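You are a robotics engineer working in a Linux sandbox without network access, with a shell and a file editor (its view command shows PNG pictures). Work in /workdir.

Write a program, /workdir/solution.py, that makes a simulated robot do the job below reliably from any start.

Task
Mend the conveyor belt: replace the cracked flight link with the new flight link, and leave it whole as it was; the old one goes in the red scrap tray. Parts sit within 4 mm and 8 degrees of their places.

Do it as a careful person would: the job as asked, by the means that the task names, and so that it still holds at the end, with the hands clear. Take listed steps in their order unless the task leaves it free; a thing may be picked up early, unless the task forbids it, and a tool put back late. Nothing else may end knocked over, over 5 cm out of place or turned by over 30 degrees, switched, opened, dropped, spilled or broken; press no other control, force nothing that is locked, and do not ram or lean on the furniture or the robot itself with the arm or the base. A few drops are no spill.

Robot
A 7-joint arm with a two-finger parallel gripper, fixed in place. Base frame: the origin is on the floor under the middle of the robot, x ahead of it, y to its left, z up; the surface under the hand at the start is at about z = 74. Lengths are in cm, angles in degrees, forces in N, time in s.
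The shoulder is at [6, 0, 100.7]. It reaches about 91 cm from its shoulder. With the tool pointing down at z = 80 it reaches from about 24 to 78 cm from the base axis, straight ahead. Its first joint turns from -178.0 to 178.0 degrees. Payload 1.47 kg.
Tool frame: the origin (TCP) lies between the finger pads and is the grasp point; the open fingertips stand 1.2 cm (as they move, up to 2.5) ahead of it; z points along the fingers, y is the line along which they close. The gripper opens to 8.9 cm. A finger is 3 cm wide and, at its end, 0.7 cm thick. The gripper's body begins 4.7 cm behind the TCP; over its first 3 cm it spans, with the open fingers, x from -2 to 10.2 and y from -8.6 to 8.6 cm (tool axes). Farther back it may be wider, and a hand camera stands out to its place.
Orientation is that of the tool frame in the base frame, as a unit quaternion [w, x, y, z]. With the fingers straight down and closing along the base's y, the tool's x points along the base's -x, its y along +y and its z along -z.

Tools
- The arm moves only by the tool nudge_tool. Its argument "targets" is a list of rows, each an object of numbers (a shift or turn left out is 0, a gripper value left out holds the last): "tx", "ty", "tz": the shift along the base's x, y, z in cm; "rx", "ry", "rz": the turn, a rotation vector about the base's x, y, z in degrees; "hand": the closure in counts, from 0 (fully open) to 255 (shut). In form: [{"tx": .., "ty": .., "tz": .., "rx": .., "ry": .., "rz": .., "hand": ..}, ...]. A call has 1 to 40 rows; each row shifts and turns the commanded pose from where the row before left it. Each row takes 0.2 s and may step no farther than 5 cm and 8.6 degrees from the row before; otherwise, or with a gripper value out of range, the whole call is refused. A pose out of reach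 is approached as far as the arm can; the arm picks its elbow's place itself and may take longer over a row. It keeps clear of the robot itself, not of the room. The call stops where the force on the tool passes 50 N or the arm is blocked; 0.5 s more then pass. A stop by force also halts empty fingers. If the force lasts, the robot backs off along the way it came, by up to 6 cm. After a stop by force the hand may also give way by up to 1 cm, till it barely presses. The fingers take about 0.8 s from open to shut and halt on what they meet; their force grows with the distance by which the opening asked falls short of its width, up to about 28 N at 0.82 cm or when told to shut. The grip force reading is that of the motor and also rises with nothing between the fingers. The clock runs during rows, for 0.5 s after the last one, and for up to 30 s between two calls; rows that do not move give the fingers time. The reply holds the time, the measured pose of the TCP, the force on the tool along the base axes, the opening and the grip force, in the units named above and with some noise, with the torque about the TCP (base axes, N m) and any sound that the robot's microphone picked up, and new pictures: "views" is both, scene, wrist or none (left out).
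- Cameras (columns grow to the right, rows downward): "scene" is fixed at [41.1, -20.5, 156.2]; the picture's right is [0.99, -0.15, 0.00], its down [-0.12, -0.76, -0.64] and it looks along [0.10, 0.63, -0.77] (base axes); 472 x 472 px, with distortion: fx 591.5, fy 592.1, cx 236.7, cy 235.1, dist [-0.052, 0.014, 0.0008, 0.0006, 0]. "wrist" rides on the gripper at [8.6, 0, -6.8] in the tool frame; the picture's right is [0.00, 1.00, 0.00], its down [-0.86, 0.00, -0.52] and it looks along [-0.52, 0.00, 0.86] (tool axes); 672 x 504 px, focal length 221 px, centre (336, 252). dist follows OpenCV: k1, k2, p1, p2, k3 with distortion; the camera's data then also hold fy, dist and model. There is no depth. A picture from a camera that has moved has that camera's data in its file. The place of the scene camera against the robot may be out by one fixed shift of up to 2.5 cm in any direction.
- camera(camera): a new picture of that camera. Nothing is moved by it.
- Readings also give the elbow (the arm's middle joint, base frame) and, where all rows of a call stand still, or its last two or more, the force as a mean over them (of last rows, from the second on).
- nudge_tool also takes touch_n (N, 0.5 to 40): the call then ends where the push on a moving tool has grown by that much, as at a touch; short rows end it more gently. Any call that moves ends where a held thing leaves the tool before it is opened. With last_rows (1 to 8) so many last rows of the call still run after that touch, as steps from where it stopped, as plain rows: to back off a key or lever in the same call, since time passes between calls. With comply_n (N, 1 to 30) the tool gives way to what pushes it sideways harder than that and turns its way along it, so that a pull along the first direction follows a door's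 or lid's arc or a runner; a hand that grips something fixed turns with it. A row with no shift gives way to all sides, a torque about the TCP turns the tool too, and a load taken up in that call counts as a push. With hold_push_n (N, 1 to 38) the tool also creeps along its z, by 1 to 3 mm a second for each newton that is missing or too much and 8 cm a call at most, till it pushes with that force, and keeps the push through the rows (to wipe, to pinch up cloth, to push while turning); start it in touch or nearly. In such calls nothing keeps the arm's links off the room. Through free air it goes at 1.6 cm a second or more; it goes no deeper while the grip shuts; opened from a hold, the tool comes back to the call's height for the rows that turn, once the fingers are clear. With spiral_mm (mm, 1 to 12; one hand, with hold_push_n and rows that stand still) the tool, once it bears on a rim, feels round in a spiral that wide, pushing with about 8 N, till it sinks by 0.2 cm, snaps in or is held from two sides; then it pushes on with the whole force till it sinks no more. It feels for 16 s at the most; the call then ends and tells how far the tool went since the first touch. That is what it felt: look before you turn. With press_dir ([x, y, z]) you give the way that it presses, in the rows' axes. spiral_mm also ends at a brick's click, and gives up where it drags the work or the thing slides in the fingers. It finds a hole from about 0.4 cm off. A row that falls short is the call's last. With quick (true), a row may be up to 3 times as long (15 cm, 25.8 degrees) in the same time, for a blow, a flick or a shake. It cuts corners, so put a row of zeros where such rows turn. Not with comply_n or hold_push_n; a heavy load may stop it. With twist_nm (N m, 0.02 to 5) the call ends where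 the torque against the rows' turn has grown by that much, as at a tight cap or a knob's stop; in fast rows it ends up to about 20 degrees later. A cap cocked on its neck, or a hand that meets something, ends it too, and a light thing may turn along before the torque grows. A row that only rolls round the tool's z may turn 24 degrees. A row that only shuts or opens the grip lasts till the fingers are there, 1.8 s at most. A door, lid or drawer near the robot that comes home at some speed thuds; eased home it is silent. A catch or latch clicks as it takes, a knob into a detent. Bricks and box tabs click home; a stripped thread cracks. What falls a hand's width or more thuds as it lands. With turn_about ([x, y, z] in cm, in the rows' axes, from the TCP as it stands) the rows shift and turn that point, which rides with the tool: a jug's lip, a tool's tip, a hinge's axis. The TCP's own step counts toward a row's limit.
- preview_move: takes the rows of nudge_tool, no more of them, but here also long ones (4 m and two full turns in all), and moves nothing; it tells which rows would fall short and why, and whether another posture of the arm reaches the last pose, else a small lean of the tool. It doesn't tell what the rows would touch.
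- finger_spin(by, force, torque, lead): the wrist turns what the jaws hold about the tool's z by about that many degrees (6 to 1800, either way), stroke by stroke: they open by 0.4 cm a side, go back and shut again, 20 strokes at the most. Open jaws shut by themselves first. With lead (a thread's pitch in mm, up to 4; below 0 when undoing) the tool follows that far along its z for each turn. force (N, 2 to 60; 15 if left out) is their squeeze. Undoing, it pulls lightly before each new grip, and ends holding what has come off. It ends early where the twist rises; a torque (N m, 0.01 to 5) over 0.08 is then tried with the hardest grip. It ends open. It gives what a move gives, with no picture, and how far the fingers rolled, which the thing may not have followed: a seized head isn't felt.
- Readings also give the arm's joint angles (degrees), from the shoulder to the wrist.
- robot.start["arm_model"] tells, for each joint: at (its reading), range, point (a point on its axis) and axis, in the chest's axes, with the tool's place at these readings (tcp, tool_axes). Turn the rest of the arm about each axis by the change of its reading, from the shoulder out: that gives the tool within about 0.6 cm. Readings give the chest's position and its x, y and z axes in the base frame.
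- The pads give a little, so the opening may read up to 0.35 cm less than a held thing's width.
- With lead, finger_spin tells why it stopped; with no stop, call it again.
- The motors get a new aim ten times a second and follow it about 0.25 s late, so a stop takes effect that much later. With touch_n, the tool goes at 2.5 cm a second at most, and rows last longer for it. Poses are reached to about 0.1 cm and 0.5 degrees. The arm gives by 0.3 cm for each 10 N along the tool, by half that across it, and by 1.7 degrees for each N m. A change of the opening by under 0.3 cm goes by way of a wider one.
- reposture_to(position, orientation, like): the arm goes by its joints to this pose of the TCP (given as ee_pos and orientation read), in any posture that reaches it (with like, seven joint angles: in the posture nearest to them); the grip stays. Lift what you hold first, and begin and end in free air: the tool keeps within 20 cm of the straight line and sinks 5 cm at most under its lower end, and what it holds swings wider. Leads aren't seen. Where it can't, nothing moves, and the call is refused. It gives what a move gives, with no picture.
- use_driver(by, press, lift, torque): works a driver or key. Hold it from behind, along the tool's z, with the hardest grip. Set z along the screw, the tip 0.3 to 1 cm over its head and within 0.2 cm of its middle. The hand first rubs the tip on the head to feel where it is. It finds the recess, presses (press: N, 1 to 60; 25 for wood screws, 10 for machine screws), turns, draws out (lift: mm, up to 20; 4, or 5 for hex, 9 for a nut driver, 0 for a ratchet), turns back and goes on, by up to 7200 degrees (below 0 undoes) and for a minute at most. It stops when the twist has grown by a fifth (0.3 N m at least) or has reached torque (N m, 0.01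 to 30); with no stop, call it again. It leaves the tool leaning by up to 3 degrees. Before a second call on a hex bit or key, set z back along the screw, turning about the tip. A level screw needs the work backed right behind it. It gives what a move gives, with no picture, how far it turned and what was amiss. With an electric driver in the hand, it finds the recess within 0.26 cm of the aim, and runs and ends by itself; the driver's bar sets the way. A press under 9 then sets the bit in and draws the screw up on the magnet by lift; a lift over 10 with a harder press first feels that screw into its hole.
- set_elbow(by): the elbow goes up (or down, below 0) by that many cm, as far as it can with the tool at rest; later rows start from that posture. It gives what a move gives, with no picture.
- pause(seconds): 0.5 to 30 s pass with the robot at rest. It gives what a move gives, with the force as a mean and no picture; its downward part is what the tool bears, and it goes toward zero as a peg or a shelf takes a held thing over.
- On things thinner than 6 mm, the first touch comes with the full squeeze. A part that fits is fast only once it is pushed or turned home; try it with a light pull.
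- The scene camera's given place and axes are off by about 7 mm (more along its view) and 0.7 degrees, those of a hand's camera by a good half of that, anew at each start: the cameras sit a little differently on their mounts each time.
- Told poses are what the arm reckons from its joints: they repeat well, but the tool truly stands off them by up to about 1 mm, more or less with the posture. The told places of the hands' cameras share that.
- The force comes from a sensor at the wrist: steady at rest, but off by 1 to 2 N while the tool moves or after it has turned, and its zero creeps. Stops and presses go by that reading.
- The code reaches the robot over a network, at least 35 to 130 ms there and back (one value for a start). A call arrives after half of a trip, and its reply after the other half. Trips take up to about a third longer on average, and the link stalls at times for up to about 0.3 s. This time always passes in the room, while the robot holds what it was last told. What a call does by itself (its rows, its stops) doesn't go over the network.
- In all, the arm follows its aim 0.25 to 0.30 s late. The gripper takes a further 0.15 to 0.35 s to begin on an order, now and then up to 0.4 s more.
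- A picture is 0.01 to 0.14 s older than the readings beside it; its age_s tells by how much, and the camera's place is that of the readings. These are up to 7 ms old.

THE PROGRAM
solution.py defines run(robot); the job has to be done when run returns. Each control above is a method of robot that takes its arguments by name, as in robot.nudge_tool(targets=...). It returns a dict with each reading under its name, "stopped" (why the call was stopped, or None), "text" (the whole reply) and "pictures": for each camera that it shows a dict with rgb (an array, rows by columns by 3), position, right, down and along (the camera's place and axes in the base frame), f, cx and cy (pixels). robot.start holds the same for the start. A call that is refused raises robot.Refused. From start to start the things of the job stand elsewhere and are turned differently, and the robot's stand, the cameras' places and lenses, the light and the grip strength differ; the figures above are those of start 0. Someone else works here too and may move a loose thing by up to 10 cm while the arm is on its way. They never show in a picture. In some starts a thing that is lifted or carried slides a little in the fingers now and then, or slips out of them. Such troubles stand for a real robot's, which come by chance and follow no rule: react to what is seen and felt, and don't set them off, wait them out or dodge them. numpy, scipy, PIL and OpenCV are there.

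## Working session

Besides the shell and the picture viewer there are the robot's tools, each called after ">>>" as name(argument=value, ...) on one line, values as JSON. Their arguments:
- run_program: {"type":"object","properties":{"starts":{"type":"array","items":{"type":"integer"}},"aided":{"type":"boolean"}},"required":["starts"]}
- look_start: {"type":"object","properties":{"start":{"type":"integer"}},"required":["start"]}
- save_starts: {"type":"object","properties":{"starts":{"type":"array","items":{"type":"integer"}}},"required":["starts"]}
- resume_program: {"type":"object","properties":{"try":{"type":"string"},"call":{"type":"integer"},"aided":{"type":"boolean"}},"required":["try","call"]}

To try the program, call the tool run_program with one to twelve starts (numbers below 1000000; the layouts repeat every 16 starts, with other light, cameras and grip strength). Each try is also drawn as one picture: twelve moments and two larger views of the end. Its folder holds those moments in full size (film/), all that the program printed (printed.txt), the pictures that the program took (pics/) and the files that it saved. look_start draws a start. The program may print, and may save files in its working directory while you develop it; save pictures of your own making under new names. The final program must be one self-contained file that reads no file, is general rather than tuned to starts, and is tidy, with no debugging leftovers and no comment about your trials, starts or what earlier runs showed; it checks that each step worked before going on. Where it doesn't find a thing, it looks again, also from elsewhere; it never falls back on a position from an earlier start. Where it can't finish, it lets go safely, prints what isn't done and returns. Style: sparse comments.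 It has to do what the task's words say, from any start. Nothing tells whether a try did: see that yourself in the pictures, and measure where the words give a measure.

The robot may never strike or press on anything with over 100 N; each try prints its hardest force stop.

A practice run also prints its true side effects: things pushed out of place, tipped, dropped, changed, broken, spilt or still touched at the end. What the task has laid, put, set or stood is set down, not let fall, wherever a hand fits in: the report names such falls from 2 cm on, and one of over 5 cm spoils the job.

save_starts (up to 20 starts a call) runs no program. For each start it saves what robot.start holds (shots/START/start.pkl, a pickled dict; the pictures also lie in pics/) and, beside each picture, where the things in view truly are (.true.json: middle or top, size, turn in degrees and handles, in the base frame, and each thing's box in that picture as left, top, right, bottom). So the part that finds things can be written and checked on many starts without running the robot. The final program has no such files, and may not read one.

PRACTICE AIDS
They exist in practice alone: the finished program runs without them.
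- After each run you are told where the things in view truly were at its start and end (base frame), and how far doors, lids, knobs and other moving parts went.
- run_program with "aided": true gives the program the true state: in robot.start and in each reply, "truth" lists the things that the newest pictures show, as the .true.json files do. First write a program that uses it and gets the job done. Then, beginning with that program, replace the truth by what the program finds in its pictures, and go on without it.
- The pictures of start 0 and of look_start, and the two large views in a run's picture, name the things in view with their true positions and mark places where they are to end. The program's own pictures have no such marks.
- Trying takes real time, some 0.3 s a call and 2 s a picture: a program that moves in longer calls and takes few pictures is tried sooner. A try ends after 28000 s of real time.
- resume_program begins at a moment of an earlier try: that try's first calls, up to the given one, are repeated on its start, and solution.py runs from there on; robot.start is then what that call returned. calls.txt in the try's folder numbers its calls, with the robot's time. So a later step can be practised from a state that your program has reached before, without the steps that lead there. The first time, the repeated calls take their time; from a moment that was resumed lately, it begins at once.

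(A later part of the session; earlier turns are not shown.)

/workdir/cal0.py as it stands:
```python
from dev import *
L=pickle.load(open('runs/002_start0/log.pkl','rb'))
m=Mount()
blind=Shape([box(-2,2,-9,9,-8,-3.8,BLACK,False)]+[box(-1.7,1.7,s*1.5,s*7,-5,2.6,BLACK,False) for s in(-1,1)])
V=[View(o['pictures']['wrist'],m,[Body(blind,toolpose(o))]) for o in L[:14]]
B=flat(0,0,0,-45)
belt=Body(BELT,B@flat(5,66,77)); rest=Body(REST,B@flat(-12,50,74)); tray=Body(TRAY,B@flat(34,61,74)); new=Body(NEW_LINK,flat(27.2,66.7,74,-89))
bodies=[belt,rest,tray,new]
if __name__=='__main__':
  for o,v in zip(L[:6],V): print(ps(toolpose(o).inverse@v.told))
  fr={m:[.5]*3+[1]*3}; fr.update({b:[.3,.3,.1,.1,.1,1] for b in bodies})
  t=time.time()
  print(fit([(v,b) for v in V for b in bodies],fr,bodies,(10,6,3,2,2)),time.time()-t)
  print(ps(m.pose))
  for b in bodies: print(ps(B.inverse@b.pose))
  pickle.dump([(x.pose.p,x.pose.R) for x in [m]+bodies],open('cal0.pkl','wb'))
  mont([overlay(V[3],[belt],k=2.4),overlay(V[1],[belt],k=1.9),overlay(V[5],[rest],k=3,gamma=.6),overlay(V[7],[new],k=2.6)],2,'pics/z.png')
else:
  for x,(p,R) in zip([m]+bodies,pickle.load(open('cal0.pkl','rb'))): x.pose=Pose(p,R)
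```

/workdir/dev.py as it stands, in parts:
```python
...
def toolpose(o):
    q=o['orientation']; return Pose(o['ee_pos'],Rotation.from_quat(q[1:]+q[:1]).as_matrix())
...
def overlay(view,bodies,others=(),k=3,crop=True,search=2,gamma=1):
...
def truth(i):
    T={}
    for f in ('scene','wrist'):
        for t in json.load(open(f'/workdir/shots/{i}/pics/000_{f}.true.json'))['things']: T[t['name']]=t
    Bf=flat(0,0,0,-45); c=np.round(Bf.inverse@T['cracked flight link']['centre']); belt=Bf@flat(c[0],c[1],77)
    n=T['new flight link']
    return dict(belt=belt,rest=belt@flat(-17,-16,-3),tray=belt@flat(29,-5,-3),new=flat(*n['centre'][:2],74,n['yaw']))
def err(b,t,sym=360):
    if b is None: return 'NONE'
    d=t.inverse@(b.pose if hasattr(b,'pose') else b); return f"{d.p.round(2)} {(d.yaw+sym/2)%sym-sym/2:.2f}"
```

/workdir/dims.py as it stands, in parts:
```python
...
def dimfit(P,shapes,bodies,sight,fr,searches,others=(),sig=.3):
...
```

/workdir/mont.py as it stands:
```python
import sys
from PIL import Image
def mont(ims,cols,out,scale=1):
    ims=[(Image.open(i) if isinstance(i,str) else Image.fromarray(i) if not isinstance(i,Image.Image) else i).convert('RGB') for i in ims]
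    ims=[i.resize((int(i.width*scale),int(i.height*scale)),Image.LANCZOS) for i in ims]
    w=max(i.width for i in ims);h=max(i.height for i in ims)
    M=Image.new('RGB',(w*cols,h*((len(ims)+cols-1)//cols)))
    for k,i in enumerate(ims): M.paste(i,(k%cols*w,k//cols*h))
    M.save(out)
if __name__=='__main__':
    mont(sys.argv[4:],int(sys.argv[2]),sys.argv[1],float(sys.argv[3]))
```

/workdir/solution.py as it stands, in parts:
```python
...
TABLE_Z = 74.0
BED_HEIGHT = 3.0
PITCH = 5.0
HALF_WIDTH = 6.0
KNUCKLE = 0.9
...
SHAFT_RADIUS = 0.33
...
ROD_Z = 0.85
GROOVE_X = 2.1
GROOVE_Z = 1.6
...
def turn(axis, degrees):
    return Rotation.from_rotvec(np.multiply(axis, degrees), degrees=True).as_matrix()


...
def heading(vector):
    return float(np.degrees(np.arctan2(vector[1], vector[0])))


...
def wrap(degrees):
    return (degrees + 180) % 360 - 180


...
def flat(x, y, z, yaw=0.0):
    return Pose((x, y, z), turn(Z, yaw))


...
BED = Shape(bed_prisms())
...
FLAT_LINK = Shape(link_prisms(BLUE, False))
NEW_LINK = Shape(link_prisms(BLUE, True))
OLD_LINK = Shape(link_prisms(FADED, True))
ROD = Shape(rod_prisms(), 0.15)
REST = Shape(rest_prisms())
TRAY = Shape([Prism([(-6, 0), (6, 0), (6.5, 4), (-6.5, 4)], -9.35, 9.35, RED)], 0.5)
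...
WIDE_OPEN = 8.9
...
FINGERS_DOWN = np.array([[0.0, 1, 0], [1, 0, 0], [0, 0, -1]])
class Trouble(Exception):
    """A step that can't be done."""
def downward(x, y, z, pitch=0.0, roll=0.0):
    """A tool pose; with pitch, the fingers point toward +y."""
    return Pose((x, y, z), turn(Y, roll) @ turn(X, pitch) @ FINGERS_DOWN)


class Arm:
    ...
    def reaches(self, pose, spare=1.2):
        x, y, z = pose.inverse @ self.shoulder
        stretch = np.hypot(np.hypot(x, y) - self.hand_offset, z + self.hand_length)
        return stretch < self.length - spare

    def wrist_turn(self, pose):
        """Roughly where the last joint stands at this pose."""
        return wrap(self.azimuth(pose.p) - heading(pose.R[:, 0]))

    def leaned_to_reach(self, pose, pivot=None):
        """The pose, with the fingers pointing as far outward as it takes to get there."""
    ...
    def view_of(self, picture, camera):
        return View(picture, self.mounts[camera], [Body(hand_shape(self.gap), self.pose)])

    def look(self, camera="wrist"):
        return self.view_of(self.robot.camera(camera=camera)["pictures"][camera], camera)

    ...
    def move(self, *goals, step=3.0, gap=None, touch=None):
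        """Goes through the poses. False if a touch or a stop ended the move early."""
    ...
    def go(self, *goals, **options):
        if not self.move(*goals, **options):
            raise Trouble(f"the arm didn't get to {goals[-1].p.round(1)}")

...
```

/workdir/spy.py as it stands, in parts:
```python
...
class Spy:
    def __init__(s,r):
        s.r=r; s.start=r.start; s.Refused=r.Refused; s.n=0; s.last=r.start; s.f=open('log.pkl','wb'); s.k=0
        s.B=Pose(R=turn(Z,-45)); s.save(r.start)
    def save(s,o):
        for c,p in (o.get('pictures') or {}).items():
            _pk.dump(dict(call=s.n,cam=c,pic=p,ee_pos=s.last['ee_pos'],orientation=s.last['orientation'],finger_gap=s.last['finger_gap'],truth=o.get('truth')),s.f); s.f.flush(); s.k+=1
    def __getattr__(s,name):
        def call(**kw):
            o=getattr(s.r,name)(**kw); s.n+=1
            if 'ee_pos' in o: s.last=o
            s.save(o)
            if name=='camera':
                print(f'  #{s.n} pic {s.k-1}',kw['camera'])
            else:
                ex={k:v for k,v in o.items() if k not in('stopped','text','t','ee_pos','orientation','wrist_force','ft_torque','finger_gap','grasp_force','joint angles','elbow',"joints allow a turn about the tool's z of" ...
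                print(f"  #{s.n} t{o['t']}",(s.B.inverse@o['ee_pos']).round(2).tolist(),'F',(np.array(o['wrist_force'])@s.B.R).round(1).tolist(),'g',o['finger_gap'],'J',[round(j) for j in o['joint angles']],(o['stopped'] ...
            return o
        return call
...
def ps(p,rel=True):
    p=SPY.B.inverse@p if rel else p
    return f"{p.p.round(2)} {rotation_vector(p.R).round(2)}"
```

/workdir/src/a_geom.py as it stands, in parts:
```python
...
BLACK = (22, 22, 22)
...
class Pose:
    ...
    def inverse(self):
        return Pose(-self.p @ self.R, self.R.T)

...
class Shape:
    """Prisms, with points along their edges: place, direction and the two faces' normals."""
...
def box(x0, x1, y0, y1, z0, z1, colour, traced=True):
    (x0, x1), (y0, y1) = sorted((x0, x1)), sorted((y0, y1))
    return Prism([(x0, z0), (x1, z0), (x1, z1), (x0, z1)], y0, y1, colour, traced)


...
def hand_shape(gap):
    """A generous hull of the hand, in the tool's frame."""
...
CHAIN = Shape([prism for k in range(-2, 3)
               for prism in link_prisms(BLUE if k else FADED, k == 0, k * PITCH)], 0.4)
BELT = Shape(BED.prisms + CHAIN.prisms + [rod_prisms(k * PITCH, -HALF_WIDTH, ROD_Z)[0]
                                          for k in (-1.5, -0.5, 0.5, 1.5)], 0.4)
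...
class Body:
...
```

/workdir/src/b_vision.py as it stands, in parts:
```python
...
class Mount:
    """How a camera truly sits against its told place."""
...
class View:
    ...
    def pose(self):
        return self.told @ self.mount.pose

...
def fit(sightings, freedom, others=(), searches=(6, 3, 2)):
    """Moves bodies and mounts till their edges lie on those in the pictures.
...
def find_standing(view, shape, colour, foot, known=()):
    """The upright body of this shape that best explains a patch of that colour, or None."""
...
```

>>> run_program(starts=[1,2,3,4,6,10,13,15])

```text
start 1: the program ran to its end; ended at 32 s after 20 calls; force stops 0; side effects: none; picture: runs/005_start1/film.png
truly, at the start (base frame, cm): flat belt link middle [43.1, 36.1, 77.9], turned -45.0 degrees; flat belt link middle [46.7, 32.5, 77.9], turned -45.0 degrees; flat belt link middle [53.7, 25.5, 77.9], turned -45.0 degrees; flat belt link middle [57.3, 21.9, 77.9], turned -45.0 degrees; new flight link middle [35.2, 60.7, 76.7], turned 122.0 degrees; white hinge rod middle [44.1, 33.5, 77.8], turned -45.0 degrees; white hinge rod middle [47.7, 30.0, 77.8], turned -45.0 degrees; white hinge rod middle [51.2, 26.5, 77.8], turned -45.0 degrees; white hinge rod middle [54.7, 22.9, 77.8], turned -45.0 degrees; cracked flight link middle [50.2, 29.0, 79.7], turned -45.0 degrees; scrap tray top [67.2, 5.0, 74.4], turned -45.0 degrees; red scrap tray middle [67.2, 5.0, 76.0], turned -45.0 degrees; rod rest middle [26.9, 29.7, 75.1], turned -45.0 degrees
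truly, at the end (base frame, cm): flat belt link middle [43.1, 36.1, 77.9], turned -45.0 degrees; flat belt link middle [46.7, 32.5, 77.9], turned -45.0 degrees; flat belt link middle [53.7, 25.5, 77.9], turned -45.0 degrees; flat belt link middle [57.3, 21.9, 77.9], turned -45.0 degrees; new flight link middle [35.2, 60.7, 76.7], turned 122.0 degrees; white hinge rod middle [44.1, 33.5, 77.8], turned -45.0 degrees; white hinge rod middle [47.7, 30.0, 77.8], turned -45.0 degrees; white hinge rod middle [51.2, 26.5, 77.8], turned -45.0 degrees; white hinge rod middle [54.7, 22.9, 77.8], turned -45.0 degrees; cracked flight link middle [50.2, 29.0, 79.7], turned -45.0 degrees; scrap tray top [67.2, 5.0, 74.4], turned -45.0 degrees; rod rest middle [26.9, 29.7, 75.1], turned -45.0 degrees; red scrap tray middle [67.2, 5.0, 76.0], turned -45.0 degrees

start 2: the program ran to its end; ended at 31 s after 20 calls; force stops 0; side effects: none; picture: runs/005_start2/film.png
truly, at the start (base frame, cm): flat belt link middle [43.1, 50.2, 77.9], turned -45.0 degrees; flat belt link middle [46.7, 46.7, 77.9], turned -45.0 degrees; flat belt link middle [53.7, 39.6, 77.9], turned -45.0 degrees; flat belt link middle [57.3, 36.1, 77.9], turned -45.0 degrees; new flight link middle [35.9, 64.5, 76.7], turned 11.0 degrees; white hinge rod middle [44.1, 47.7, 77.8], turned -45.0 degrees; white hinge rod middle [47.7, 44.2, 77.8], turned -45.0 degrees; white hinge rod middle [51.2, 40.6, 77.8], turned -45.0 degrees; white hinge rod middle [54.7, 37.1, 77.8], turned -45.0 degrees; cracked flight link middle [50.2, 43.2, 79.7], turned -45.0 degrees; scrap tray top [67.2, 19.1, 74.4], turned -45.0 degrees; red scrap tray middle [67.2, 19.1, 76.0], turned -45.0 degrees
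truly, at the end (base frame, cm): flat belt link middle [43.1, 50.2, 77.9], turned -45.0 degrees; flat belt link middle [46.7, 46.7, 77.9], turned -45.0 degrees; flat belt link middle [53.7, 39.6, 77.9], turned -45.0 degrees; flat belt link middle [57.3, 36.1, 77.9], turned -45.0 degrees; new flight link middle [35.9, 64.5, 76.7], turned 11.0 degrees; white hinge rod middle [44.1, 47.7, 77.8], turned -45.0 degrees; white hinge rod middle [47.7, 44.2, 77.8], turned -45.0 degrees; white hinge rod middle [51.2, 40.6, 77.8], turned -45.0 degrees; white hinge rod middle [54.7, 37.1, 77.8], turned -45.0 degrees; cracked flight link middle [50.2, 43.2, 79.7], turned -45.0 degrees; scrap tray top [67.2, 19.1, 74.4], turned -45.0 degrees; rod rest middle [26.9, 43.9, 75.1], turned -45.0 degrees; red scrap tray middle [67.2, 19.1, 76.0], turned -45.0 degrees

start 3: the program ran to its end; ended at 31 s after 20 calls; force stops 0; side effects: none; picture: runs/005_start3/film.png
truly, at the start (base frame, cm): flat belt link middle [50.2, 50.2, 77.9], turned -45.0 degrees; flat belt link middle [53.7, 46.7, 77.9], turned -45.0 degrees; flat belt link middle [60.8, 39.6, 77.9], turned -45.0 degrees; flat belt link middle [64.3, 36.1, 77.9], turned -45.0 degrees; new flight link middle [40.5, 67.8, 76.7], turned -171.0 degrees; white hinge rod middle [51.2, 47.7, 77.8], turned -45.0 degrees; white hinge rod middle [54.7, 44.2, 77.8], turned -45.0 degrees; white hinge rod middle [58.3, 40.6, 77.8], turned -45.0 degrees; white hinge rod middle [61.8, 37.1, 77.8], turned -45.0 degrees; cracked flight link middle [57.3, 43.2, 79.7], turned -45.0 degrees; scrap tray top [74.2, 19.1, 74.4], turned -45.0 degrees; rod rest middle [33.9, 43.9, 75.1], turned -45.0 degrees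; red scrap tray middle [74.2, 19.1, 76.0], turned -45.0 degrees
truly, at the end (base frame, cm): flat belt link middle [50.2, 50.2, 77.9], turned -45.0 degrees; flat belt link middle [53.7, 46.7, 77.9], turned -45.0 degrees; flat belt link middle [60.8, 39.6, 77.9], turned -45.0 degrees; flat belt link middle [64.3, 36.1, 77.9], turned -45.0 degrees; new flight link middle [40.5, 67.8, 76.7], turned -171.0 degrees; white hinge rod middle [51.2, 47.7, 77.8], turned -45.0 degrees; white hinge rod middle [54.7, 44.2, 77.8], turned -45.0 degrees; white hinge rod middle [58.3, 40.6, 77.8], turned -45.0 degrees; white hinge rod middle [61.8, 37.1, 77.8], turned -45.0 degrees; cracked flight link middle [57.3, 43.2, 79.7], turned -45.0 degrees; scrap tray top [74.2, 19.1, 74.4], turned -45.0 degrees; rod rest middle [33.9, 43.9, 75.1], turned -45.0 degrees; red scrap tray middle [74.2, 19.1, 76.0], turned -45.0 degrees

start 4: the program ran to its end; ended at 32 s after 20 calls; force stops 0; side effects: none; picture: runs/005_start4/film.png
truly, at the start (base frame, cm): flat belt link middle [43.1, 57.3, 77.9], turned -45.0 degrees; flat belt link middle [46.6, 53.8, 77.9], turned -45.0 degrees; flat belt link middle [53.7, 46.7, 77.9], turned -45.0 degrees; flat belt link middle [57.3, 43.2, 77.9], turned -45.0 degrees; new flight link middle [39.2, 75.4, 76.7], turned 81.0 degrees; white hinge rod middle [44.1, 54.8, 77.8], turned -45.0 degrees; white hinge rod middle [47.7, 51.2, 77.8], turned -45.0 degrees; white hinge rod middle [51.2, 47.7, 77.8], turned -45.0 degrees; white hinge rod middle [54.7, 44.2, 77.8], turned -45.0 degrees; cracked flight link middle [50.2, 50.2, 79.7], turned -45.0 degrees; scrap tray top [67.2, 26.2, 74.4], turned -45.0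 degrees; red scrap tray middle [67.2, 26.2, 76.0], turned -45.0 degrees
truly, at the end (base frame, cm): flat belt link middle [43.1, 57.3, 77.9], turned -45.0 degrees; flat belt link middle [46.6, 53.8, 77.9], turned -45.0 degrees; flat belt link middle [53.7, 46.7, 77.9], turned -45.0 degrees; flat belt link middle [57.3, 43.2, 77.9], turned -45.0 degrees; new flight link middle [39.2, 75.4, 76.7], turned 81.0 degrees; white hinge rod middle [44.1, 54.8, 77.8], turned -45.0 degrees; white hinge rod middle [47.7, 51.2, 77.8], turned -45.0 degrees; white hinge rod middle [51.2, 47.7, 77.8], turned -45.0 degrees; white hinge rod middle [54.7, 44.2, 77.8], turned -45.0 degrees; cracked flight link middle [50.2, 50.2, 79.7], turned -45.0 degrees; scrap tray top [67.2, 26.2, 74.4], turned -45.0 degrees; rod rest middle [26.8, 50.9, 75.1], turned -45.0 degrees; red scrap tray middle [67.2, 26.2, 76.0], turned -45.0 degrees

start 6: the program ran to its end; ended at 32 s after 20 calls; force stops 0; side effects: none; picture: runs/005_start6/film.png
truly, at the start (base frame, cm): flat belt link middle [32.5, 46.7, 77.9], turned -45.0 degrees; flat belt link middle [36.0, 43.1, 77.9], turned -45.0 degrees; flat belt link middle [43.1, 36.1, 77.9], turned -45.0 degrees; flat belt link middle [46.7, 32.5, 77.9], turned -45.0 degrees; new flight link middle [14.2, 59.4, 76.7], turned -174.0 degrees; white hinge rod middle [33.5, 44.2, 77.8], turned -45.0 degrees; white hinge rod middle [37.1, 40.6, 77.8], turned -45.0 degrees; white hinge rod middle [40.6, 37.1, 77.8], turned -45.0 degrees; white hinge rod middle [44.1, 33.5, 77.8], turned -45.0 degrees; cracked flight link middle [39.6, 39.6, 79.7], turned -45.0 degrees; scrap tray top [56.6, 15.6, 74.4], turned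 -45.0 degrees; rod rest middle [16.2, 40.3, 75.1], turned -45.0 degrees
truly, at the end (base frame, cm): flat belt link middle [32.5, 46.7, 77.9], turned -45.0 degrees; flat belt link middle [36.0, 43.1, 77.9], turned -45.0 degrees; flat belt link middle [43.1, 36.1, 77.9], turned -45.0 degrees; flat belt link middle [46.7, 32.5, 77.9], turned -45.0 degrees; new flight link middle [14.2, 59.4, 76.7], turned -174.0 degrees; white hinge rod middle [33.5, 44.2, 77.8], turned -45.0 degrees; white hinge rod middle [37.1, 40.6, 77.8], turned -45.0 degrees; white hinge rod middle [40.6, 37.1, 77.8], turned -45.0 degrees; white hinge rod middle [44.1, 33.5, 77.8], turned -45.0 degrees; cracked flight link middle [39.6, 39.6, 79.7], turned -45.0 degrees; scrap tray top [56.6, 15.6, 74.4], turned -45.0 degrees; rod rest middle [16.2, 40.3, 75.1], turned -45.0 degrees; red scrap tray middle [56.6, 15.6, 76.0], turned -45.0 degrees; belt leaflet middle [49.6, 61.3, 87.3], turned -33.0 degrees

start 10: the program ran to its end; ended at 32 s after 20 calls; force stops 0; side effects: none; picture: runs/005_start10/film.png
truly, at the start (base frame, cm): flat belt link middle [46.6, 53.8, 77.9], turned -45.0 degrees; flat belt link middle [50.2, 50.2, 77.9], turned -45.0 degrees; flat belt link middle [57.3, 43.2, 77.9], turned -45.0 degrees; flat belt link middle [60.8, 39.6, 77.9], turned -45.0 degrees; new flight link middle [34.7, 67.0, 76.7], turned 52.0 degrees; white hinge rod middle [47.7, 51.2, 77.8], turned -45.0 degrees; white hinge rod middle [51.2, 47.7, 77.8], turned -45.0 degrees; white hinge rod middle [54.7, 44.2, 77.8], turned -45.0 degrees; white hinge rod middle [58.3, 40.6, 77.8], turned -45.0 degrees; cracked flight link middle [53.7, 46.7, 79.7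], turned -45.0 degrees; scrap tray top [70.7, 22.7, 74.4], turned -45.0 degrees; rod rest middle [30.4, 47.4, 75.1], turned -45.0 degrees
truly, at the end (base frame, cm): flat belt link middle [46.6, 53.8, 77.9], turned -45.0 degrees; flat belt link middle [50.2, 50.2, 77.9], turned -45.0 degrees; flat belt link middle [57.3, 43.2, 77.9], turned -45.0 degrees; flat belt link middle [60.8, 39.6, 77.9], turned -45.0 degrees; new flight link middle [34.7, 67.0, 76.7], turned 52.0 degrees; white hinge rod middle [47.7, 51.2, 77.8], turned -45.0 degrees; white hinge rod middle [51.2, 47.7, 77.8], turned -45.0 degrees; white hinge rod middle [54.7, 44.2, 77.8], turned -45.0 degrees; white hinge rod middle [58.3, 40.6, 77.8], turned -45.0 degrees; cracked flight link middle [53.7, 46.7, 79.7], turned -45.0 degrees; scrap tray top [70.7, 22.7, 74.4], turned -45.0 degrees; rod rest middle [30.4, 47.4, 75.1], turned -45.0 degrees; red scrap tray middle [70.7, 22.7, 76.0], turned -45.0 degrees

start 13: the program ran to its end; ended at 32 s after 20 calls; force stops 0; side effects: none; picture: runs/005_start13/film.png
truly, at the start (base frame, cm): flat belt link middle [39.6, 39.6, 77.9], turned -45.0 degrees; flat belt link middle [43.1, 36.1, 77.9], turned -45.0 degrees; flat belt link middle [50.2, 29.0, 77.9], turned -45.0 degrees; flat belt link middle [53.7, 25.5, 77.9], turned -45.0 degrees; new flight link middle [24.4, 55.5, 76.7], turned 34.0 degrees; white hinge rod middle [40.6, 37.1, 77.8], turned -45.0 degrees; white hinge rod middle [44.1, 33.5, 77.8], turned -45.0 degrees; white hinge rod middle [47.7, 30.0, 77.8], turned -45.0 degrees; white hinge rod middle [51.2, 26.5, 77.8], turned -45.0 degrees; cracked flight link middle [46.7, 32.5, 79.7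], turned -45.0 degrees; scrap tray top [63.6, 8.5, 74.4], turned -45.0 degrees; rod rest middle [23.3, 33.2, 75.1], turned -45.0 degrees; red scrap tray middle [63.6, 8.5, 76.0], turned -45.0 degrees
truly, at the end (base frame, cm): flat belt link middle [39.6, 39.6, 77.9], turned -45.0 degrees; flat belt link middle [43.1, 36.1, 77.9], turned -45.0 degrees; flat belt link middle [50.2, 29.0, 77.9], turned -45.0 degrees; flat belt link middle [53.7, 25.5, 77.9], turned -45.0 degrees; new flight link middle [24.4, 55.5, 76.7], turned 34.0 degrees; white hinge rod middle [40.6, 37.1, 77.8], turned -45.0 degrees; white hinge rod middle [44.1, 33.5, 77.8], turned -45.0 degrees; white hinge rod middle [47.7, 30.0, 77.8], turned -45.0 degrees; white hinge rod middle [51.2, 26.5, 77.8], turned -45.0 degrees; cracked flight link middle [46.7, 32.5, 79.7], turned -45.0 degrees; scrap tray top [63.6, 8.5, 74.4], turned -45.0 degrees; rod rest middle [23.3, 33.2, 75.1], turned -45.0 degrees; red scrap tray middle [63.6, 8.5, 76.0], turned -45.0 degrees

start 15: the program ran to its end; ended at 33 s after 20 calls; force stops 0; side effects: none; picture: runs/005_start15/film.png
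truly, at the start (base frame, cm): flat belt link middle [43.1, 36.1, 77.9], turned -45.0 degrees; flat belt link middle [46.7, 32.5, 77.9], turned -45.0 degrees; flat belt link middle [53.7, 25.5, 77.9], turned -45.0 degrees; flat belt link middle [57.3, 21.9, 77.9], turned -45.0 degrees; new flight link middle [39.2, 57.2, 76.7], turned -53.0 degrees; white hinge rod middle [44.1, 33.5, 77.8], turned -45.0 degrees; white hinge rod middle [47.7, 30.0, 77.8], turned -45.0 degrees; white hinge rod middle [51.2, 26.5, 77.8], turned -45.0 degrees; white hinge rod middle [54.7, 22.9, 77.8], turned -45.0 degrees; cracked flight link middle [50.2, 29.0, 79.7], turned -45.0 degrees; scrap tray top [67.2, 5.0, 74.4], turned -45.0 degrees; rod rest middle [26.9, 29.7, 75.1], turned -45.0 degrees
truly, at the end (base frame, cm): flat belt link middle [43.1, 36.1, 77.9], turned -45.0 degrees; flat belt link middle [46.7, 32.5, 77.9], turned -45.0 degrees; flat belt link middle [53.7, 25.5, 77.9], turned -45.0 degrees; flat belt link middle [57.3, 21.9, 77.9], turned -45.0 degrees; new flight link middle [39.2, 57.2, 76.7], turned -53.0 degrees; white hinge rod middle [44.1, 33.5, 77.8], turned -45.0 degrees; white hinge rod middle [47.7, 30.0, 77.8], turned -45.0 degrees; white hinge rod middle [51.2, 26.5, 77.8], turned -45.0 degrees; white hinge rod middle [54.7, 22.9, 77.8], turned -45.0 degrees; cracked flight link middle [50.2, 29.0, 79.7], turned -45.0 degrees; scrap tray top [67.2, 5.0, 74.4], turned -45.0 degrees; rod rest middle [26.9, 29.7, 75.1], turned -45.0 degrees; red scrap tray middle [67.2, 5.0, 76.0], turned -45.0 degrees
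```

```bash
cd /workdir
cat >> dev.py <<'E'
def load(run):
    f=open(f'/workdir/runs/{run}/log.pkl','rb'); L=[]
    while True:
        try: L.append(pickle.load(f))
        except EOFError: return L
def mk(o,m): return View(o['pic'],m,[Body(hand_shape(o['finger_gap']),toolpose(o))])
E
cat runs/005_start1/printed.txt | head -20 | grep -v pic | cut -c1-150; cat > t_cal.py <<'E'
from dev import *
import re
out={}
for i in (1,2,3,4,6,10,13,15):
    L=load(f'005_start{i}'); T=truth(i); m=Mount(); V=[mk(o,m) for o in L if o['cam']=='wrist'][1:]
    z=[float(re.search(r', ([\d.]+)\] F',l).group(1)) for l in open(f'runs/005_start{i}/printed.txt') if 'stopped' in l]
    belt=Body(BELT,find_standing(V[0],CHAIN,'blue',77).pose); t=time.time()
    s=fit([(v,belt) for v in V[:6]],{m:(.5,.5,.5,1,1,1),belt:(1,1,.5,0,0,2)},(),(10,6,3,2,2))
    print(i,round(s,2),err(belt,T['belt']),'mount',ps(m.pose),'touch',np.round(np.array(z)-76.52,2),np.mean([(toolpose(o).inverse@o['pic']['position']) for o in L if o['cam']=='wrist'][1:],0),round(time.time()-t,1))
    out[i]=(m.pose.p,m.pose.R,belt.pose.p,belt.pose.R)
pickle.dump(out,open('cal5.pkl','wb'))
E
python3 t_cal.py
```

```text
  #1 t4.8 [15.15, 43.37, 96.02] F [-1.0, 0.3, -0.3] g 8.88 J [46, -22, -17, 144, -3, 44, -14]  
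  #3 t7.6 [18.71, 54.67, 88.05] F [-1.0, -0.0, -0.2] g 8.88 J [49, 16, -25, 114, 22, 52, -94]  
  #5 t11.7 [11.75, 54.67, 88.11] F [-1.4, 0.4, 0.0] g 8.88 J [83, 13, -45, 122, 2, 42, 52]  
  #7 t14.7 [15.17, 44.58, 84.07] F [-0.8, 0.3, 0.1] g 8.88 J [93, -12, -74, 161, -24, -5, -4]  
  #9 t16.3 [15.21, 51.64, 87.11] F [-0.9, 0.1, -0.7] g 8.88 J [152, -21, -117, 121, -24, 52, 4]  
  #11 t18.1 [13.24, 41.63, 84.06] F [-0.5, 0.5, -0.1] g 8.88 J [77, -18, -59, 163, -40, 6, 11]  
  #13 t19.8 [15.29, 43.61, 78.14] F [-0.8, 0.3, -0.2] g 1.32 J [150, -17, -123, 140, -27, 33, 4]  
  #15 t23.8 [15.24, 43.58, 76.52] F [0.1, 0.1, -0.2] g 1.32 J [153, -20, -127, 140, -32, 31, 8] stopped in row 17: the force on the tool changed by as
  #16 t24.7 [15.27, 43.65, 77.58] F [-0.1, -0.0, -0.1] g 1.32 J [151, -19, -124, 140, -29, 32, 6]  
  #17 t26.5 [7.25, 34.59, 78.02] F [0.1, 0.1, 0.3] g 1.32 J [158, 17, -111, 161, 33, 30, -29]  
  #19 t30.6 [7.25, 34.64, 76.51] F [-0.1, 0.2, -0.1] g 1.32 J [150, 12, -104, 161, 28, 24, -26] stopped in row 17: the force on the tool changed by as
  #20 t31.5 [7.26, 34.63, 77.55] F [0.1, 0.1, -0.5] g 1.32 J [155, 15, -109, 161, 32, 28, -29]  
1 0.87 [-0.03  0.04  0.02] 0.03 mount [-0.343  0.432  0.455] [-0.01  0.17  0.1 ] touch [ 0.   -0.01] [ 8.663  0.036 -6.754] 0.5
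2 0.88 [-0.02  0.01 -0.08] 0.06 mount [-0.023  0.098 -0.467] [-0.22 -0.13  0.49] touch [0.03 0.03] [ 8.68  -0.046 -6.73 ] 0.5
3 0.78 [-0.    0.06 -0.02] 0.20 mount [-0.063 -0.206  0.571] [-0.2  -0.22  0.07] touch [0.02 0.03] [ 8.688 -0.007 -6.743] 0.5
4 0.83 [-0.1   0.08 -0.05] -0.14 mount [ 0.103 -0.001  0.163] [-0.14 -0.13  0.37] touch [-0.01 -0.01] [ 8.629 -0.028 -6.756] 0.4
6 0.85 [ 0.02 -0.04 -0.12] -0.17 mount [-0.149  0.047 -1.142] [-0.24 -0.25  0.04] touch [0.01 0.  ] [ 8.511 -0.001 -6.588] 0.3
10 0.82 [-0.01 -0.02 -0.08] 0.03 mount [ 0.242 -0.097  0.513] [-0.12  0.15 -0.26] touch [ 0.   -0.02] [ 8.675  0.031 -6.748] 0.4
13 0.88 [-0.13 -0.02 -0.03] 0.02 mount [-0.085 -0.055 -0.55 ] [-0.03  0.31  0.75] touch [-0.01  0.01] [ 8.62  -0.022 -6.762] 0.4
15 0.81 [-0.    0.01  0.01] 0.15 mount [-0.26  -0.232  1.156] [-0.06  0.41 -0.29] touch [0.02 0.  ] [ 8.643  0.033 -6.76 ] 0.4
```

```bash
cd /workdir; cat > t_fing.py <<'E'
from dims import *
C=pickle.load(open('cal5.pkl','rb'))
def sh1(P,g):
    return Shape([p for s in(-1,1) for p in (
      box(-P['xb'],P['xf'],s*(g+.2),s*(g+P['yo']),P['tip']-1.7,P['tip'],BLACK),
      box(-P['xb'],P['xf'],s*(g+.2),s*(g+P['yo2']),P['tip']-4.5,P['tip']-1.9,BLACK),
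      box(-P['xp'],1.3,s*(g+P['yi']),s*(g+.25),P['tip']-4.5,P['tip']-P['pz'],BLACK))],.0713)
D={}
for i,(mp,mR,bp,bR) in C.items():
    L=[o for o in load(f'005_start{i}') if o['cam']=='wrist'][1:]; m=Mount(); m.pose=Pose(mp,mR)
    cam=np.mean([(toolpose(o).inverse@o['pic']['position']) for o in L],0)
    D[i]=(L,m)
for idx,g,tip in (((3,5),4.44,1.2),((6,),.66,2.52)):
  P=dict(tip=tip,yi=0,yo=.72,yo2=.9,xf=1.5,xb=1.5,xp=1.45,pz=.05)
  bodies=[];sight=[]
  for i,(L,m) in D.items():
    for k in idx:
        b=Body(None,toolpose(L[k])); bodies.append(b); sight.append((View(L[k]['pic'],m),b))
  dimfit(P,lambda P:[sh1(P,g)]*len(bodies),bodies,sight,{bodies[0]:np.array([1e-4]*6)},(6,4,3,2,2),sig=.1)
  for i,(L,m) in D.items():
    m0=m.pose; S=[(v,b) for v,b in sight if v.mount is m]; v,b=S[0]
    pt=v.pose.inverse@(b.pose@[0,0,2]); 
    s=fit(S,{m:(.5,.5,.5,0,0,0)},(),(4,2,2))
    print(i,round(s,2),b.pose.inverse@(v.pose@pt)-[0,0,2],L[idx[0]]['finger_gap']); m.pose=m0
E
python3 t_fing.py
```

```text
0.794085980001999 {'tip': 1.249, 'yi': -0.009, 'yo': 0.905, 'yo2': 1.025, 'xf': 1.32, 'xb': 1.544, 'xp': 1.446, 'pz': 0.151}
1 0.54 [-0.065 -0.031  0.105] 8.88
2 0.67 [-0.031  0.026 -0.03 ] 8.88
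3 0.54 [-0.026 -0.079  0.078] 8.9
4 0.55 [-0.03   0.068  0.017] 8.88
6 0.71 [ 0.038  0.024 -0.019] 8.88
10 0.61 [ 0.006 -0.034  0.057] 8.88
13 0.69 [0.019 0.074 0.057] 8.88
15 0.54 [-0.04  -0.076  0.104] 8.88
0.67625607064015 {'tip': 2.621, 'yi': 0.009, 'yo': 0.728, 'yo2': 0.826, 'xf': 1.313, 'xb': 1.521, 'xp': 1.685, 'pz': 0.213}
1 0.61 [-0.144 -0.043  0.156] 1.32
2 0.65 [-0.157  0.038  0.086] 1.32
3 0.58 [-0.057 -0.033  0.064] 1.28
4 0.63 [-0.026  0.046 -0.017] 1.29
6 0.67 [ 0.074  0.053 -0.117] 1.29
10 0.61 [ 0.03  -0.019  0.003] 1.28
13 0.65 [0.031 0.006 0.011] 1.28
15 0.45 [-0.173 -0.06   0.035] 1.27
```

```bash
cd /workdir; cat > src/d_job.py <<'E'
# The job

FLIGHT_GRIP = downward(0, 0, 5.0)
ROD_GRIP = downward(0, -1.7, 1.85)


class Job:
    def __init__(self, robot):
        self.arm = Arm(robot)
        self.rods = {}

    @property
    def bodies(self):
        return [self.bed, *self.flats.values(), self.old, self.new, self.rest, self.tray, *self.rods.values()]

    def survey(self):
        arm = self.arm
        scene = arm.view_of(arm.robot.start["pictures"]["scene"], "scene")
        frame = find_standing(scene, CHAIN, "blue", TABLE_Z + BED_HEIGHT).pose
        arm.go(frame @ downward(0, -13, 19, 15), step=4)
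        views = [arm.look()]
        frame = find_standing(views[0], CHAIN, "blue", TABLE_Z + BED_HEIGHT).pose
        for yaw, y, z, pitch in ((60, -4, 11, 10), (-60, -4, 11, 10), (0, -10, 8, 25), (0, -5, 10, 0)):
            arm.go(frame @ flat(0, 0, 0, yaw) @ downward(0, y, z, pitch))
            views.append(arm.look())
        belt = Body(BELT, frame)
        share = fit([(view, belt) for view in views],
                    {arm.mounts["wrist"]: (0.5, 0.5, 1, 1, 1, 1), belt: (1, 1, 0.5, 0, 0, 2)},
                    searches=(10, 6, 3, 2, 2))
        self.belt = frame = belt.pose
        self.bench = frame.p[2] - BED_HEIGHT
        print('belt', ps(frame), share, ps(arm.mounts["wrist"].pose, 0))
        seen = find_standing(scene, CHAIN, "blue", frame.p[2]).pose
        arm.mounts["scene"].pose += (frame.p - seen.p) @ scene.pose.R
        share = fit([(scene, belt)], {arm.mounts["scene"]: (2, 2, 3, 1, 1, 1)})
        print('scene', share, ps(arm.mounts["scene"].pose, 0))
        self.bed = Body(BED, frame)
        self.old = Body(OLD_LINK, frame)
        self.flats = {k: Body(FLAT_LINK, frame @ flat(k * PITCH, 0, 0)) for k in (-2, -1, 1, 2)}
        self.rods = {k: Body(ROD, frame @ flat(k * PITCH / 2, -HALF_WIDTH, ROD_Z)) for k in (-3, -1, 1, 3)}
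        self.new = find_standing(scene, NEW_LINK, "blue", self.bench, [belt])
        self.rest = find_standing(scene, REST, "dark", self.bench, [belt])
        self.tray = find_standing(scene, TRAY, "red", self.bench, [belt])
        for body in (self.rest, self.tray):
            self.square(body)
        print([ps(b.pose) for b in (self.new, self.rest, self.tray)])

    def square(self, body):
        if body.pose.R[:, 1] @ self.belt.R[:, 1] < 0:
            body.pose = body.pose @ flat(0, 0, 0, 180)

    def track(self, body, view, freedom=(1, 1, 0.02, 0, 0, 10), searches=(8, 4, 2)):
        before = body.pose
        share = fit([(view, body)], {body: freedom}, self.bodies, searches)
        print('track', round(share, 2), ps(body.pose))
        if share < 0.55:
            body.pose = before
        return share >= 0.55

    def locate(self, body, colour):
        view = self.arm.look()
        if self.track(body, view):
            return
        known = [other for other in self.bodies if other is not body]
        found = find_standing(view, body.shape, colour, self.bench, known) or find_standing(self.arm.look("scene"), body.shape, colour, self.bench, known)
        if not found:
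            raise Trouble("not found")
        print('MOVED', ps(body.pose), ps(found.pose))
        body.pose = found.pose
        if colour != "blue":
            self.square(body)

    def travel(self, goal, height=12.5, **options):
        start, z = self.arm.aim, self.bench + height
        self.arm.go(start + Z * max(0, z - start.p[2]), goal + Z * max(0, z - goal.p[2]), goal, **options)

    def approach(self, body, colour, hover, **options):
        for _ in range(5):
            before = body.pose
            self.travel(hover(before), **options)
            self.locate(body, colour)
            if np.linalg.norm(before.p - body.pose.p) < 1.5:
                return
        raise Trouble("keeps moving")

    def held(self, body, grip, scene=False):
        arm = self.arm
        views = [arm.look()] + ([arm.look("scene")] if scene else [])
        if arm.gap < 0.4:
            arm.look("scene")
            raise Trouble("LOST")
        for vs in ([views[:1], views] if scene else [views]):
            body.pose = arm.pose @ grip.inverse
            share = fit([(v, body) for v in vs], {body: (0.1, 1, 0.3, 5, 0, 0.3)}, self.bodies, (8, 4, 2))
            now = body.pose.inverse @ arm.pose
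            print('held', round(share, 2), ps(now @ Pose(R=FINGERS_DOWN), 0))
        return now

    def draw_rod(self, side):
        arm, rod = self.arm, self.rods[side]
        grasp = rod.pose @ ROD_GRIP
        self.travel(grasp + 3 * Z, gap=2.4)
        arm.go(grasp, step=0.5, touch=4)
        arm.grip()
        arm.go(grasp + -13.2 * self.belt.R[:, 1], step=0.5, touch=12)
        self.held(rod, ROD_GRIP, True)
        groove = flat(side * GROOVE_X, -4.9, GROOVE_Z + SHAFT_RADIUS)
        self.approach(self.rest, "dark", lambda pose: pose @ groove @ ROD_GRIP + 2 * Z, height=5.7)
        self.held(rod, ROD_GRIP, True)
        arm.move(self.rest.pose @ groove @ ROD_GRIP + -0.05 * Z, step=0.3, touch=1.5)
        arm.grip(2.4)
        rod.pose = self.rest.pose @ groove
        arm.go(arm.aim + 4 * Z)
        self.track(rod, arm.look())

    def scrap(self):
        arm = self.arm
        self.travel(self.belt @ downward(0, -3, 10), gap=3)
        self.track(self.old, arm.look(), (0.2, 0.2, 0, 0, 0, 2), (4, 2))
        grasp = self.old.pose @ FLIGHT_GRIP
        arm.go(grasp + 4 * Z)
        arm.go(grasp, step=0.5, touch=4)
        arm.grip()
        arm.go(grasp + 2.5 * Z, step=0.5, touch=10)
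        self.held(self.old, FLIGHT_GRIP)
        spot = flat(-1, -1, 0.4)
        self.approach(self.tray, "red", lambda pose: arm.leaned_to_reach(pose @ spot @ FLIGHT_GRIP + 4.5 * Z), height=10.5)
        self.held(self.old, FLIGHT_GRIP)
        arm.move(arm.aim + -4.7 * Z, step=0.3, touch=2)
        arm.grip(3)
        self.old.pose = arm.pose @ FLIGHT_GRIP.inverse

    def survey_links(self, links):
        self.travel(self.belt @ downward(0, -4, 9), gap=WIDE_OPEN)
        view = self.arm.look()
        share = fit([(view, link) for link in links], {link: (0.3, 0.3, 0, 0, 0, 3) for link in links}, self.bodies, (5, 3, 2))
        print('links', share, [ps(self.belt.inverse @ link.pose, 0) for link in links])

    def link_grasp(self, pose):
        arm = self.arm
        options = sorted((1.5 * abs(roll) + 0.5 * abs(pitch) + 0.1 * flip, flip, pitch, roll)
                         for flip in (0, 180) for pitch in range(-40, 41, 5) for roll in range(-40, 41, 4))
        for _, flip, pitch, roll in options:
            edge = Pose((np.sign(roll) * PITCH / 2, 0, KNUCKLE))
            tipped = edge @ Pose(R=turn(Y, roll)) @ edge.inverse
            grip = flat(0, 0, 0, flip) @ downward(0, 0, 5.0 + 0.01 * abs(pitch), pitch)
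            tipped += -X * (tipped @ (0, 0, 4))[0]
            grasp = pose @ tipped @ grip
            if arm.reaches(grasp) and arm.reaches(grasp @ Pose((0, 0, -5))) and abs(arm.wrist_turn(grasp)) < 160:
                return grasp, grip, (flip, pitch, roll)
        raise Trouble("out of reach")

    def fit_new(self):
        arm = self.arm
        self.survey_links(list(self.flats.values()))
        for _ in range(3):
            self.approach(self.new, "blue", lambda pose: self.link_grasp(pose)[0] @ Pose((0, 0, -5)), gap=4.5, height=9)
            grasp, grip, kind = self.link_grasp(self.new.pose)
            print('grasp', kind)
            arm.go(grasp @ Pose((0, 0, -4)))
            arm.go(grasp, step=0.5, touch=4)
            self.track(self.new, arm.look())
            arm.grip()
            arm.go(grasp + 1 * Z)
            grip = self.held(self.new, grip)
            if kind[:2] == (0, 0):
                break
            here = self.new.pose
            spot = flat(*(here.p - 12 * self.belt.R[:, 1] * (kind[1] != 0))[:2], self.bench, here.yaw + np.clip(wrap(self.belt.yaw - here.yaw), -45, 45))
            arm.go(spot @ grip + Z)
            arm.move(spot @ grip + -0.2 * Z, step=0.2, touch=2)
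            arm.grip(4.5)
            self.new.pose = spot
        left, right = self.flats[-1].pose @ (X * PITCH / 2), self.flats[1].pose @ (-X * PITCH / 2)
        seat = flat(*(left + right) / 2, heading(right - left))
        self.travel(seat @ grip + 2.3 * Z, height=10.5)
        grip = self.held(self.new, grip)
        for dy in (0, 0.08, -0.08, 0.16, -0.16, 0.24, -0.24):
            goal = seat @ flat(0, dy, 0) @ grip
            arm.go(goal + 2.2 * Z)
            arm.move(goal + -0.2 * Z, step=0.15, touch=2.5)
            off = seat.inverse @ arm.pose @ grip.inverse
            print('PECK', dy, ps(off, 0))
            if off.p[2] < 0.3:
                break
        else:
            raise Trouble("link not seated")
        arm.grip(3)
        self.new.pose = seat

    def insert_rod(self, side):
        arm, rod = self.arm, self.rods[side]
        self.survey_links([self.new, *self.flats.values()])
        owner = self.new if side < 0 else self.flats[1]
        hinge = owner.pose @ flat(-PITCH / 2, -HALF_WIDTH, KNUCKLE)
        self.travel(rod.pose @ ROD_GRIP + 5 * Z + rod.pose.R[:, 1], gap=2.4)
        if not self.track(rod, arm.look()):
            raise Trouble("rod not seen")
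        grasp = rod.pose @ ROD_GRIP
        arm.go(grasp + 2.5 * Z)
        arm.go(grasp, step=0.5, touch=4)
        arm.grip()
        grip = rod.pose.inverse @ arm.pose
        grip = Pose((0, *grip.p[1:]), FINGERS_DOWN)
        print('grip', grip.p)
        arm.go(grasp + 2 * Z)
        self.held(rod, grip, True)
        self.travel(hinge @ flat(0, -13, 0) @ grip, height=5.7)
        self.held(rod, grip, True)
        arm.move(hinge @ flat(0, 0.2, 0) @ grip, step=0.3, touch=2.5)
        off = hinge.inverse @ arm.pose @ grip.inverse
        print('PUSH', ps(off, 0))
        if off.p[1] < -0.25:
            self.held(rod, grip, True)
            raise Trouble("rod stuck")
        arm.grip(2.4)
        rod.pose = hinge


def run(robot):
    job = Job(robot)
    try:
        job.survey()
        job.draw_rod(-1)
        job.draw_rod(1)
        job.scrap()
        job.fit_new()
        job.insert_rod(1)
        job.insert_rod(-1)
        job.survey_links([job.new, *job.flats.values(), *job.rods.values()])
        print("DONE")
    except Trouble as trouble:
        print("Not done:", trouble)
        job.arm.look(); job.arm.look("scene")
E
cat > build.sh <<'E'
cd /workdir
if [ "$1" = final ]; then cat src/[a-z]_*.py | grep -v '# DEV$' > solution.py; else cat src/[a-z]_*.py $1 spy.py > solution.py; fi
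python3 -m py_compile solution.py
E
chmod +x build.sh; python3 - <<'E'
s=open('spy.py').read()
s=s.replace("print(f'  #{s.n} pic {s.k-1}',kw['camera'])","print(f'  #{s.n} pic {s.k-1}',kw['camera'],s.changes(o))")
s=s.replace("    def __getattr__","""    seen=[]
    def changes(s,o):
        out=[]
        for t in o.get('truth') or []:
            if 'centre' not in t: continue
            key=(t['name'],t['centre'],t['yaw'],t['tilt'])
            if key not in s.seen:
                s.seen.append(key); out.append(f"{t['name'][:5]}{(s.B.inverse@t['centre']).round(2).tolist()}y{t['yaw']+45:.0f}t{t['tilt']}")
        return ' '.join(out) if s.n>10 else ''
    def __getattr__""").replace("s.save(r.start)","s.save(r.start); s.changes(r.start)")
open('spy.py','w').write(s)
E
./build.sh
```

```text
(no output)
```

>>> run_program(starts=[1,3,4], aided=true)

```text
start 1: the program ran to its end; ended at 62 s after 41 calls; force stops 0; side effects: none; picture: runs/006_start1/film.png
truly, at the start (base frame, cm): flat belt link middle [43.1, 36.1, 77.9], turned -45.0 degrees; flat belt link middle [46.7, 32.5, 77.9], turned -45.0 degrees; flat belt link middle [53.7, 25.5, 77.9], turned -45.0 degrees; flat belt link middle [57.3, 21.9, 77.9], turned -45.0 degrees; new flight link middle [35.2, 60.7, 76.7], turned 122.0 degrees; white hinge rod middle [44.1, 33.5, 77.8], turned -45.0 degrees; white hinge rod middle [47.7, 30.0, 77.8], turned -45.0 degrees; white hinge rod middle [51.2, 26.5, 77.8], turned -45.0 degrees; white hinge rod middle [54.7, 22.9, 77.8], turned -45.0 degrees; cracked flight link middle [50.2, 29.0, 79.7], turned -45.0 degrees; scrap tray top [67.2, 5.0, 74.4], turned -45.0 degrees; red scrap tray middle [67.2, 5.0, 76.0], turned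 -45.0 degrees; rod rest middle [26.9, 29.7, 75.1], turned -45.0 degrees
truly, at the end (base frame, cm): flat belt link middle [43.1, 36.2, 77.9], turned -45.0 degrees; flat belt link middle [46.6, 32.6, 77.9], turned -46.0 degrees; flat belt link middle [53.7, 25.4, 77.9], turned -45.0 degrees; flat belt link middle [57.3, 21.9, 77.9], turned -45.0 degrees; new flight link middle [35.2, 60.7, 76.7], turned 122.0 degrees; white hinge rod middle [44.1, 33.7, 77.8], turned -46.0 degrees; white hinge rod middle [25.3, 31.0, 75.9], turned -45.0 degrees; white hinge rod middle [28.3, 28.2, 75.9], turned -45.0 degrees; white hinge rod middle [54.7, 22.9, 77.8], turned -45.0 degrees; cracked flight link middle [50.2, 29.0, 79.7], turned -45.0 degrees; scrap tray top [67.2, 5.0, 74.4], turned -45.0 degrees; rod rest middle [26.9, 29.7, 75.1], turned -45.0 degrees

start 3: the program ran to its end; ended at 137 s after 89 calls; force stops 0; side effects: flight link is still touched; picture: runs/006_start3/film.png
truly, at the start (base frame, cm): flat belt link middle [50.2, 50.2, 77.9], turned -45.0 degrees; flat belt link middle [53.7, 46.7, 77.9], turned -45.0 degrees; flat belt link middle [60.8, 39.6, 77.9], turned -45.0 degrees; flat belt link middle [64.3, 36.1, 77.9], turned -45.0 degrees; new flight link middle [40.5, 67.8, 76.7], turned -171.0 degrees; white hinge rod middle [51.2, 47.7, 77.8], turned -45.0 degrees; white hinge rod middle [54.7, 44.2, 77.8], turned -45.0 degrees; white hinge rod middle [58.3, 40.6, 77.8], turned -45.0 degrees; white hinge rod middle [61.8, 37.1, 77.8], turned -45.0 degrees; cracked flight link middle [57.3, 43.2, 79.7], turned -45.0 degrees; scrap tray top [74.2, 19.1, 74.4], turned -45.0 degrees; rod rest middle [33.9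, 43.9, 75.1], turned -45.0 degrees; red scrap tray middle [74.2, 19.1, 76.0], turned -45.0 degrees
truly, at the end (base frame, cm): flat belt link middle [50.2, 50.3, 77.9], turned -45.0 degrees; flat belt link middle [53.6, 46.8, 77.9], turned -45.0 degrees; flat belt link middle [60.7, 39.7, 77.9], turned -45.0 degrees; flat belt link middle [64.3, 36.1, 77.9], turned -45.0 degrees; new flight link middle [56.8, 43.4, 81.3], turned -46.0 degrees; white hinge rod middle [51.1, 47.8, 77.8], turned -45.0 degrees; white hinge rod middle [32.4, 45.5, 75.9], turned -45.0 degrees; white hinge rod middle [35.2, 42.5, 75.9], turned -45.0 degrees; white hinge rod middle [61.7, 37.1, 77.8], turned -45.0 degrees; cracked flight link middle [72.5, 19.4, 77.1], turned -45.0 degrees; scrap tray top [74.2, 19.1, 74.4], turned -45.0 degrees; rod rest middle [33.9, 43.9, 75.1], turned -45.0 degrees; red scrap tray middle [74.2, 19.1, 76.0], turned -45.0 degrees; belt leaflet middle [84.8, 60.3, 87.3], turned -57.0 degrees

start 4: the program ran to its end; ended at 99 s after 63 calls; force stops 0; side effects: flight link is still touched; picture: runs/006_start4/film.png
truly, at the start (base frame, cm): flat belt link middle [43.1, 57.3, 77.9], turned -45.0 degrees; flat belt link middle [46.6, 53.8, 77.9], turned -45.0 degrees; flat belt link middle [53.7, 46.7, 77.9], turned -45.0 degrees; flat belt link middle [57.3, 43.2, 77.9], turned -45.0 degrees; new flight link middle [39.2, 75.4, 76.7], turned 81.0 degrees; white hinge rod middle [44.1, 54.8, 77.8], turned -45.0 degrees; white hinge rod middle [47.7, 51.2, 77.8], turned -45.0 degrees; white hinge rod middle [51.2, 47.7, 77.8], turned -45.0 degrees; white hinge rod middle [54.7, 44.2, 77.8], turned -45.0 degrees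; cracked flight link middle [50.2, 50.2, 79.7], turned -45.0 degrees; scrap tray top [67.2, 26.2, 74.4], turned -45.0 degrees; red scrap tray middle [67.2, 26.2, 76.0], turned -45.0 degrees
truly, at the end (base frame, cm): flat belt link middle [43.1, 57.4, 77.9], turned -45.0 degrees; flat belt link middle [46.6, 53.8, 77.9], turned -45.0 degrees; flat belt link middle [53.6, 46.8, 77.9], turned -46.0 degrees; flat belt link middle [57.2, 43.2, 77.9], turned -45.0 degrees; new flight link middle [35.9, 73.2, 77.7], turned 60.0 degrees; white hinge rod middle [44.1, 54.9, 77.8], turned -45.0 degrees; white hinge rod middle [25.4, 52.5, 75.9], turned -46.0 degrees; white hinge rod middle [28.1, 49.6, 75.9], turned -45.0 degrees; white hinge rod middle [54.6, 44.2, 77.9], turned -45.0 degrees; cracked flight link middle [65.3, 26.6, 77.1], turned -45.0 degrees; scrap tray top [67.2, 26.2, 74.4], turned -45.0 degrees; rod rest middle [26.8, 51.0, 75.1], turned -45.0 degrees; belt leaflet middle [76.6, 58.5, 87.3], turned -49.0 degrees
```

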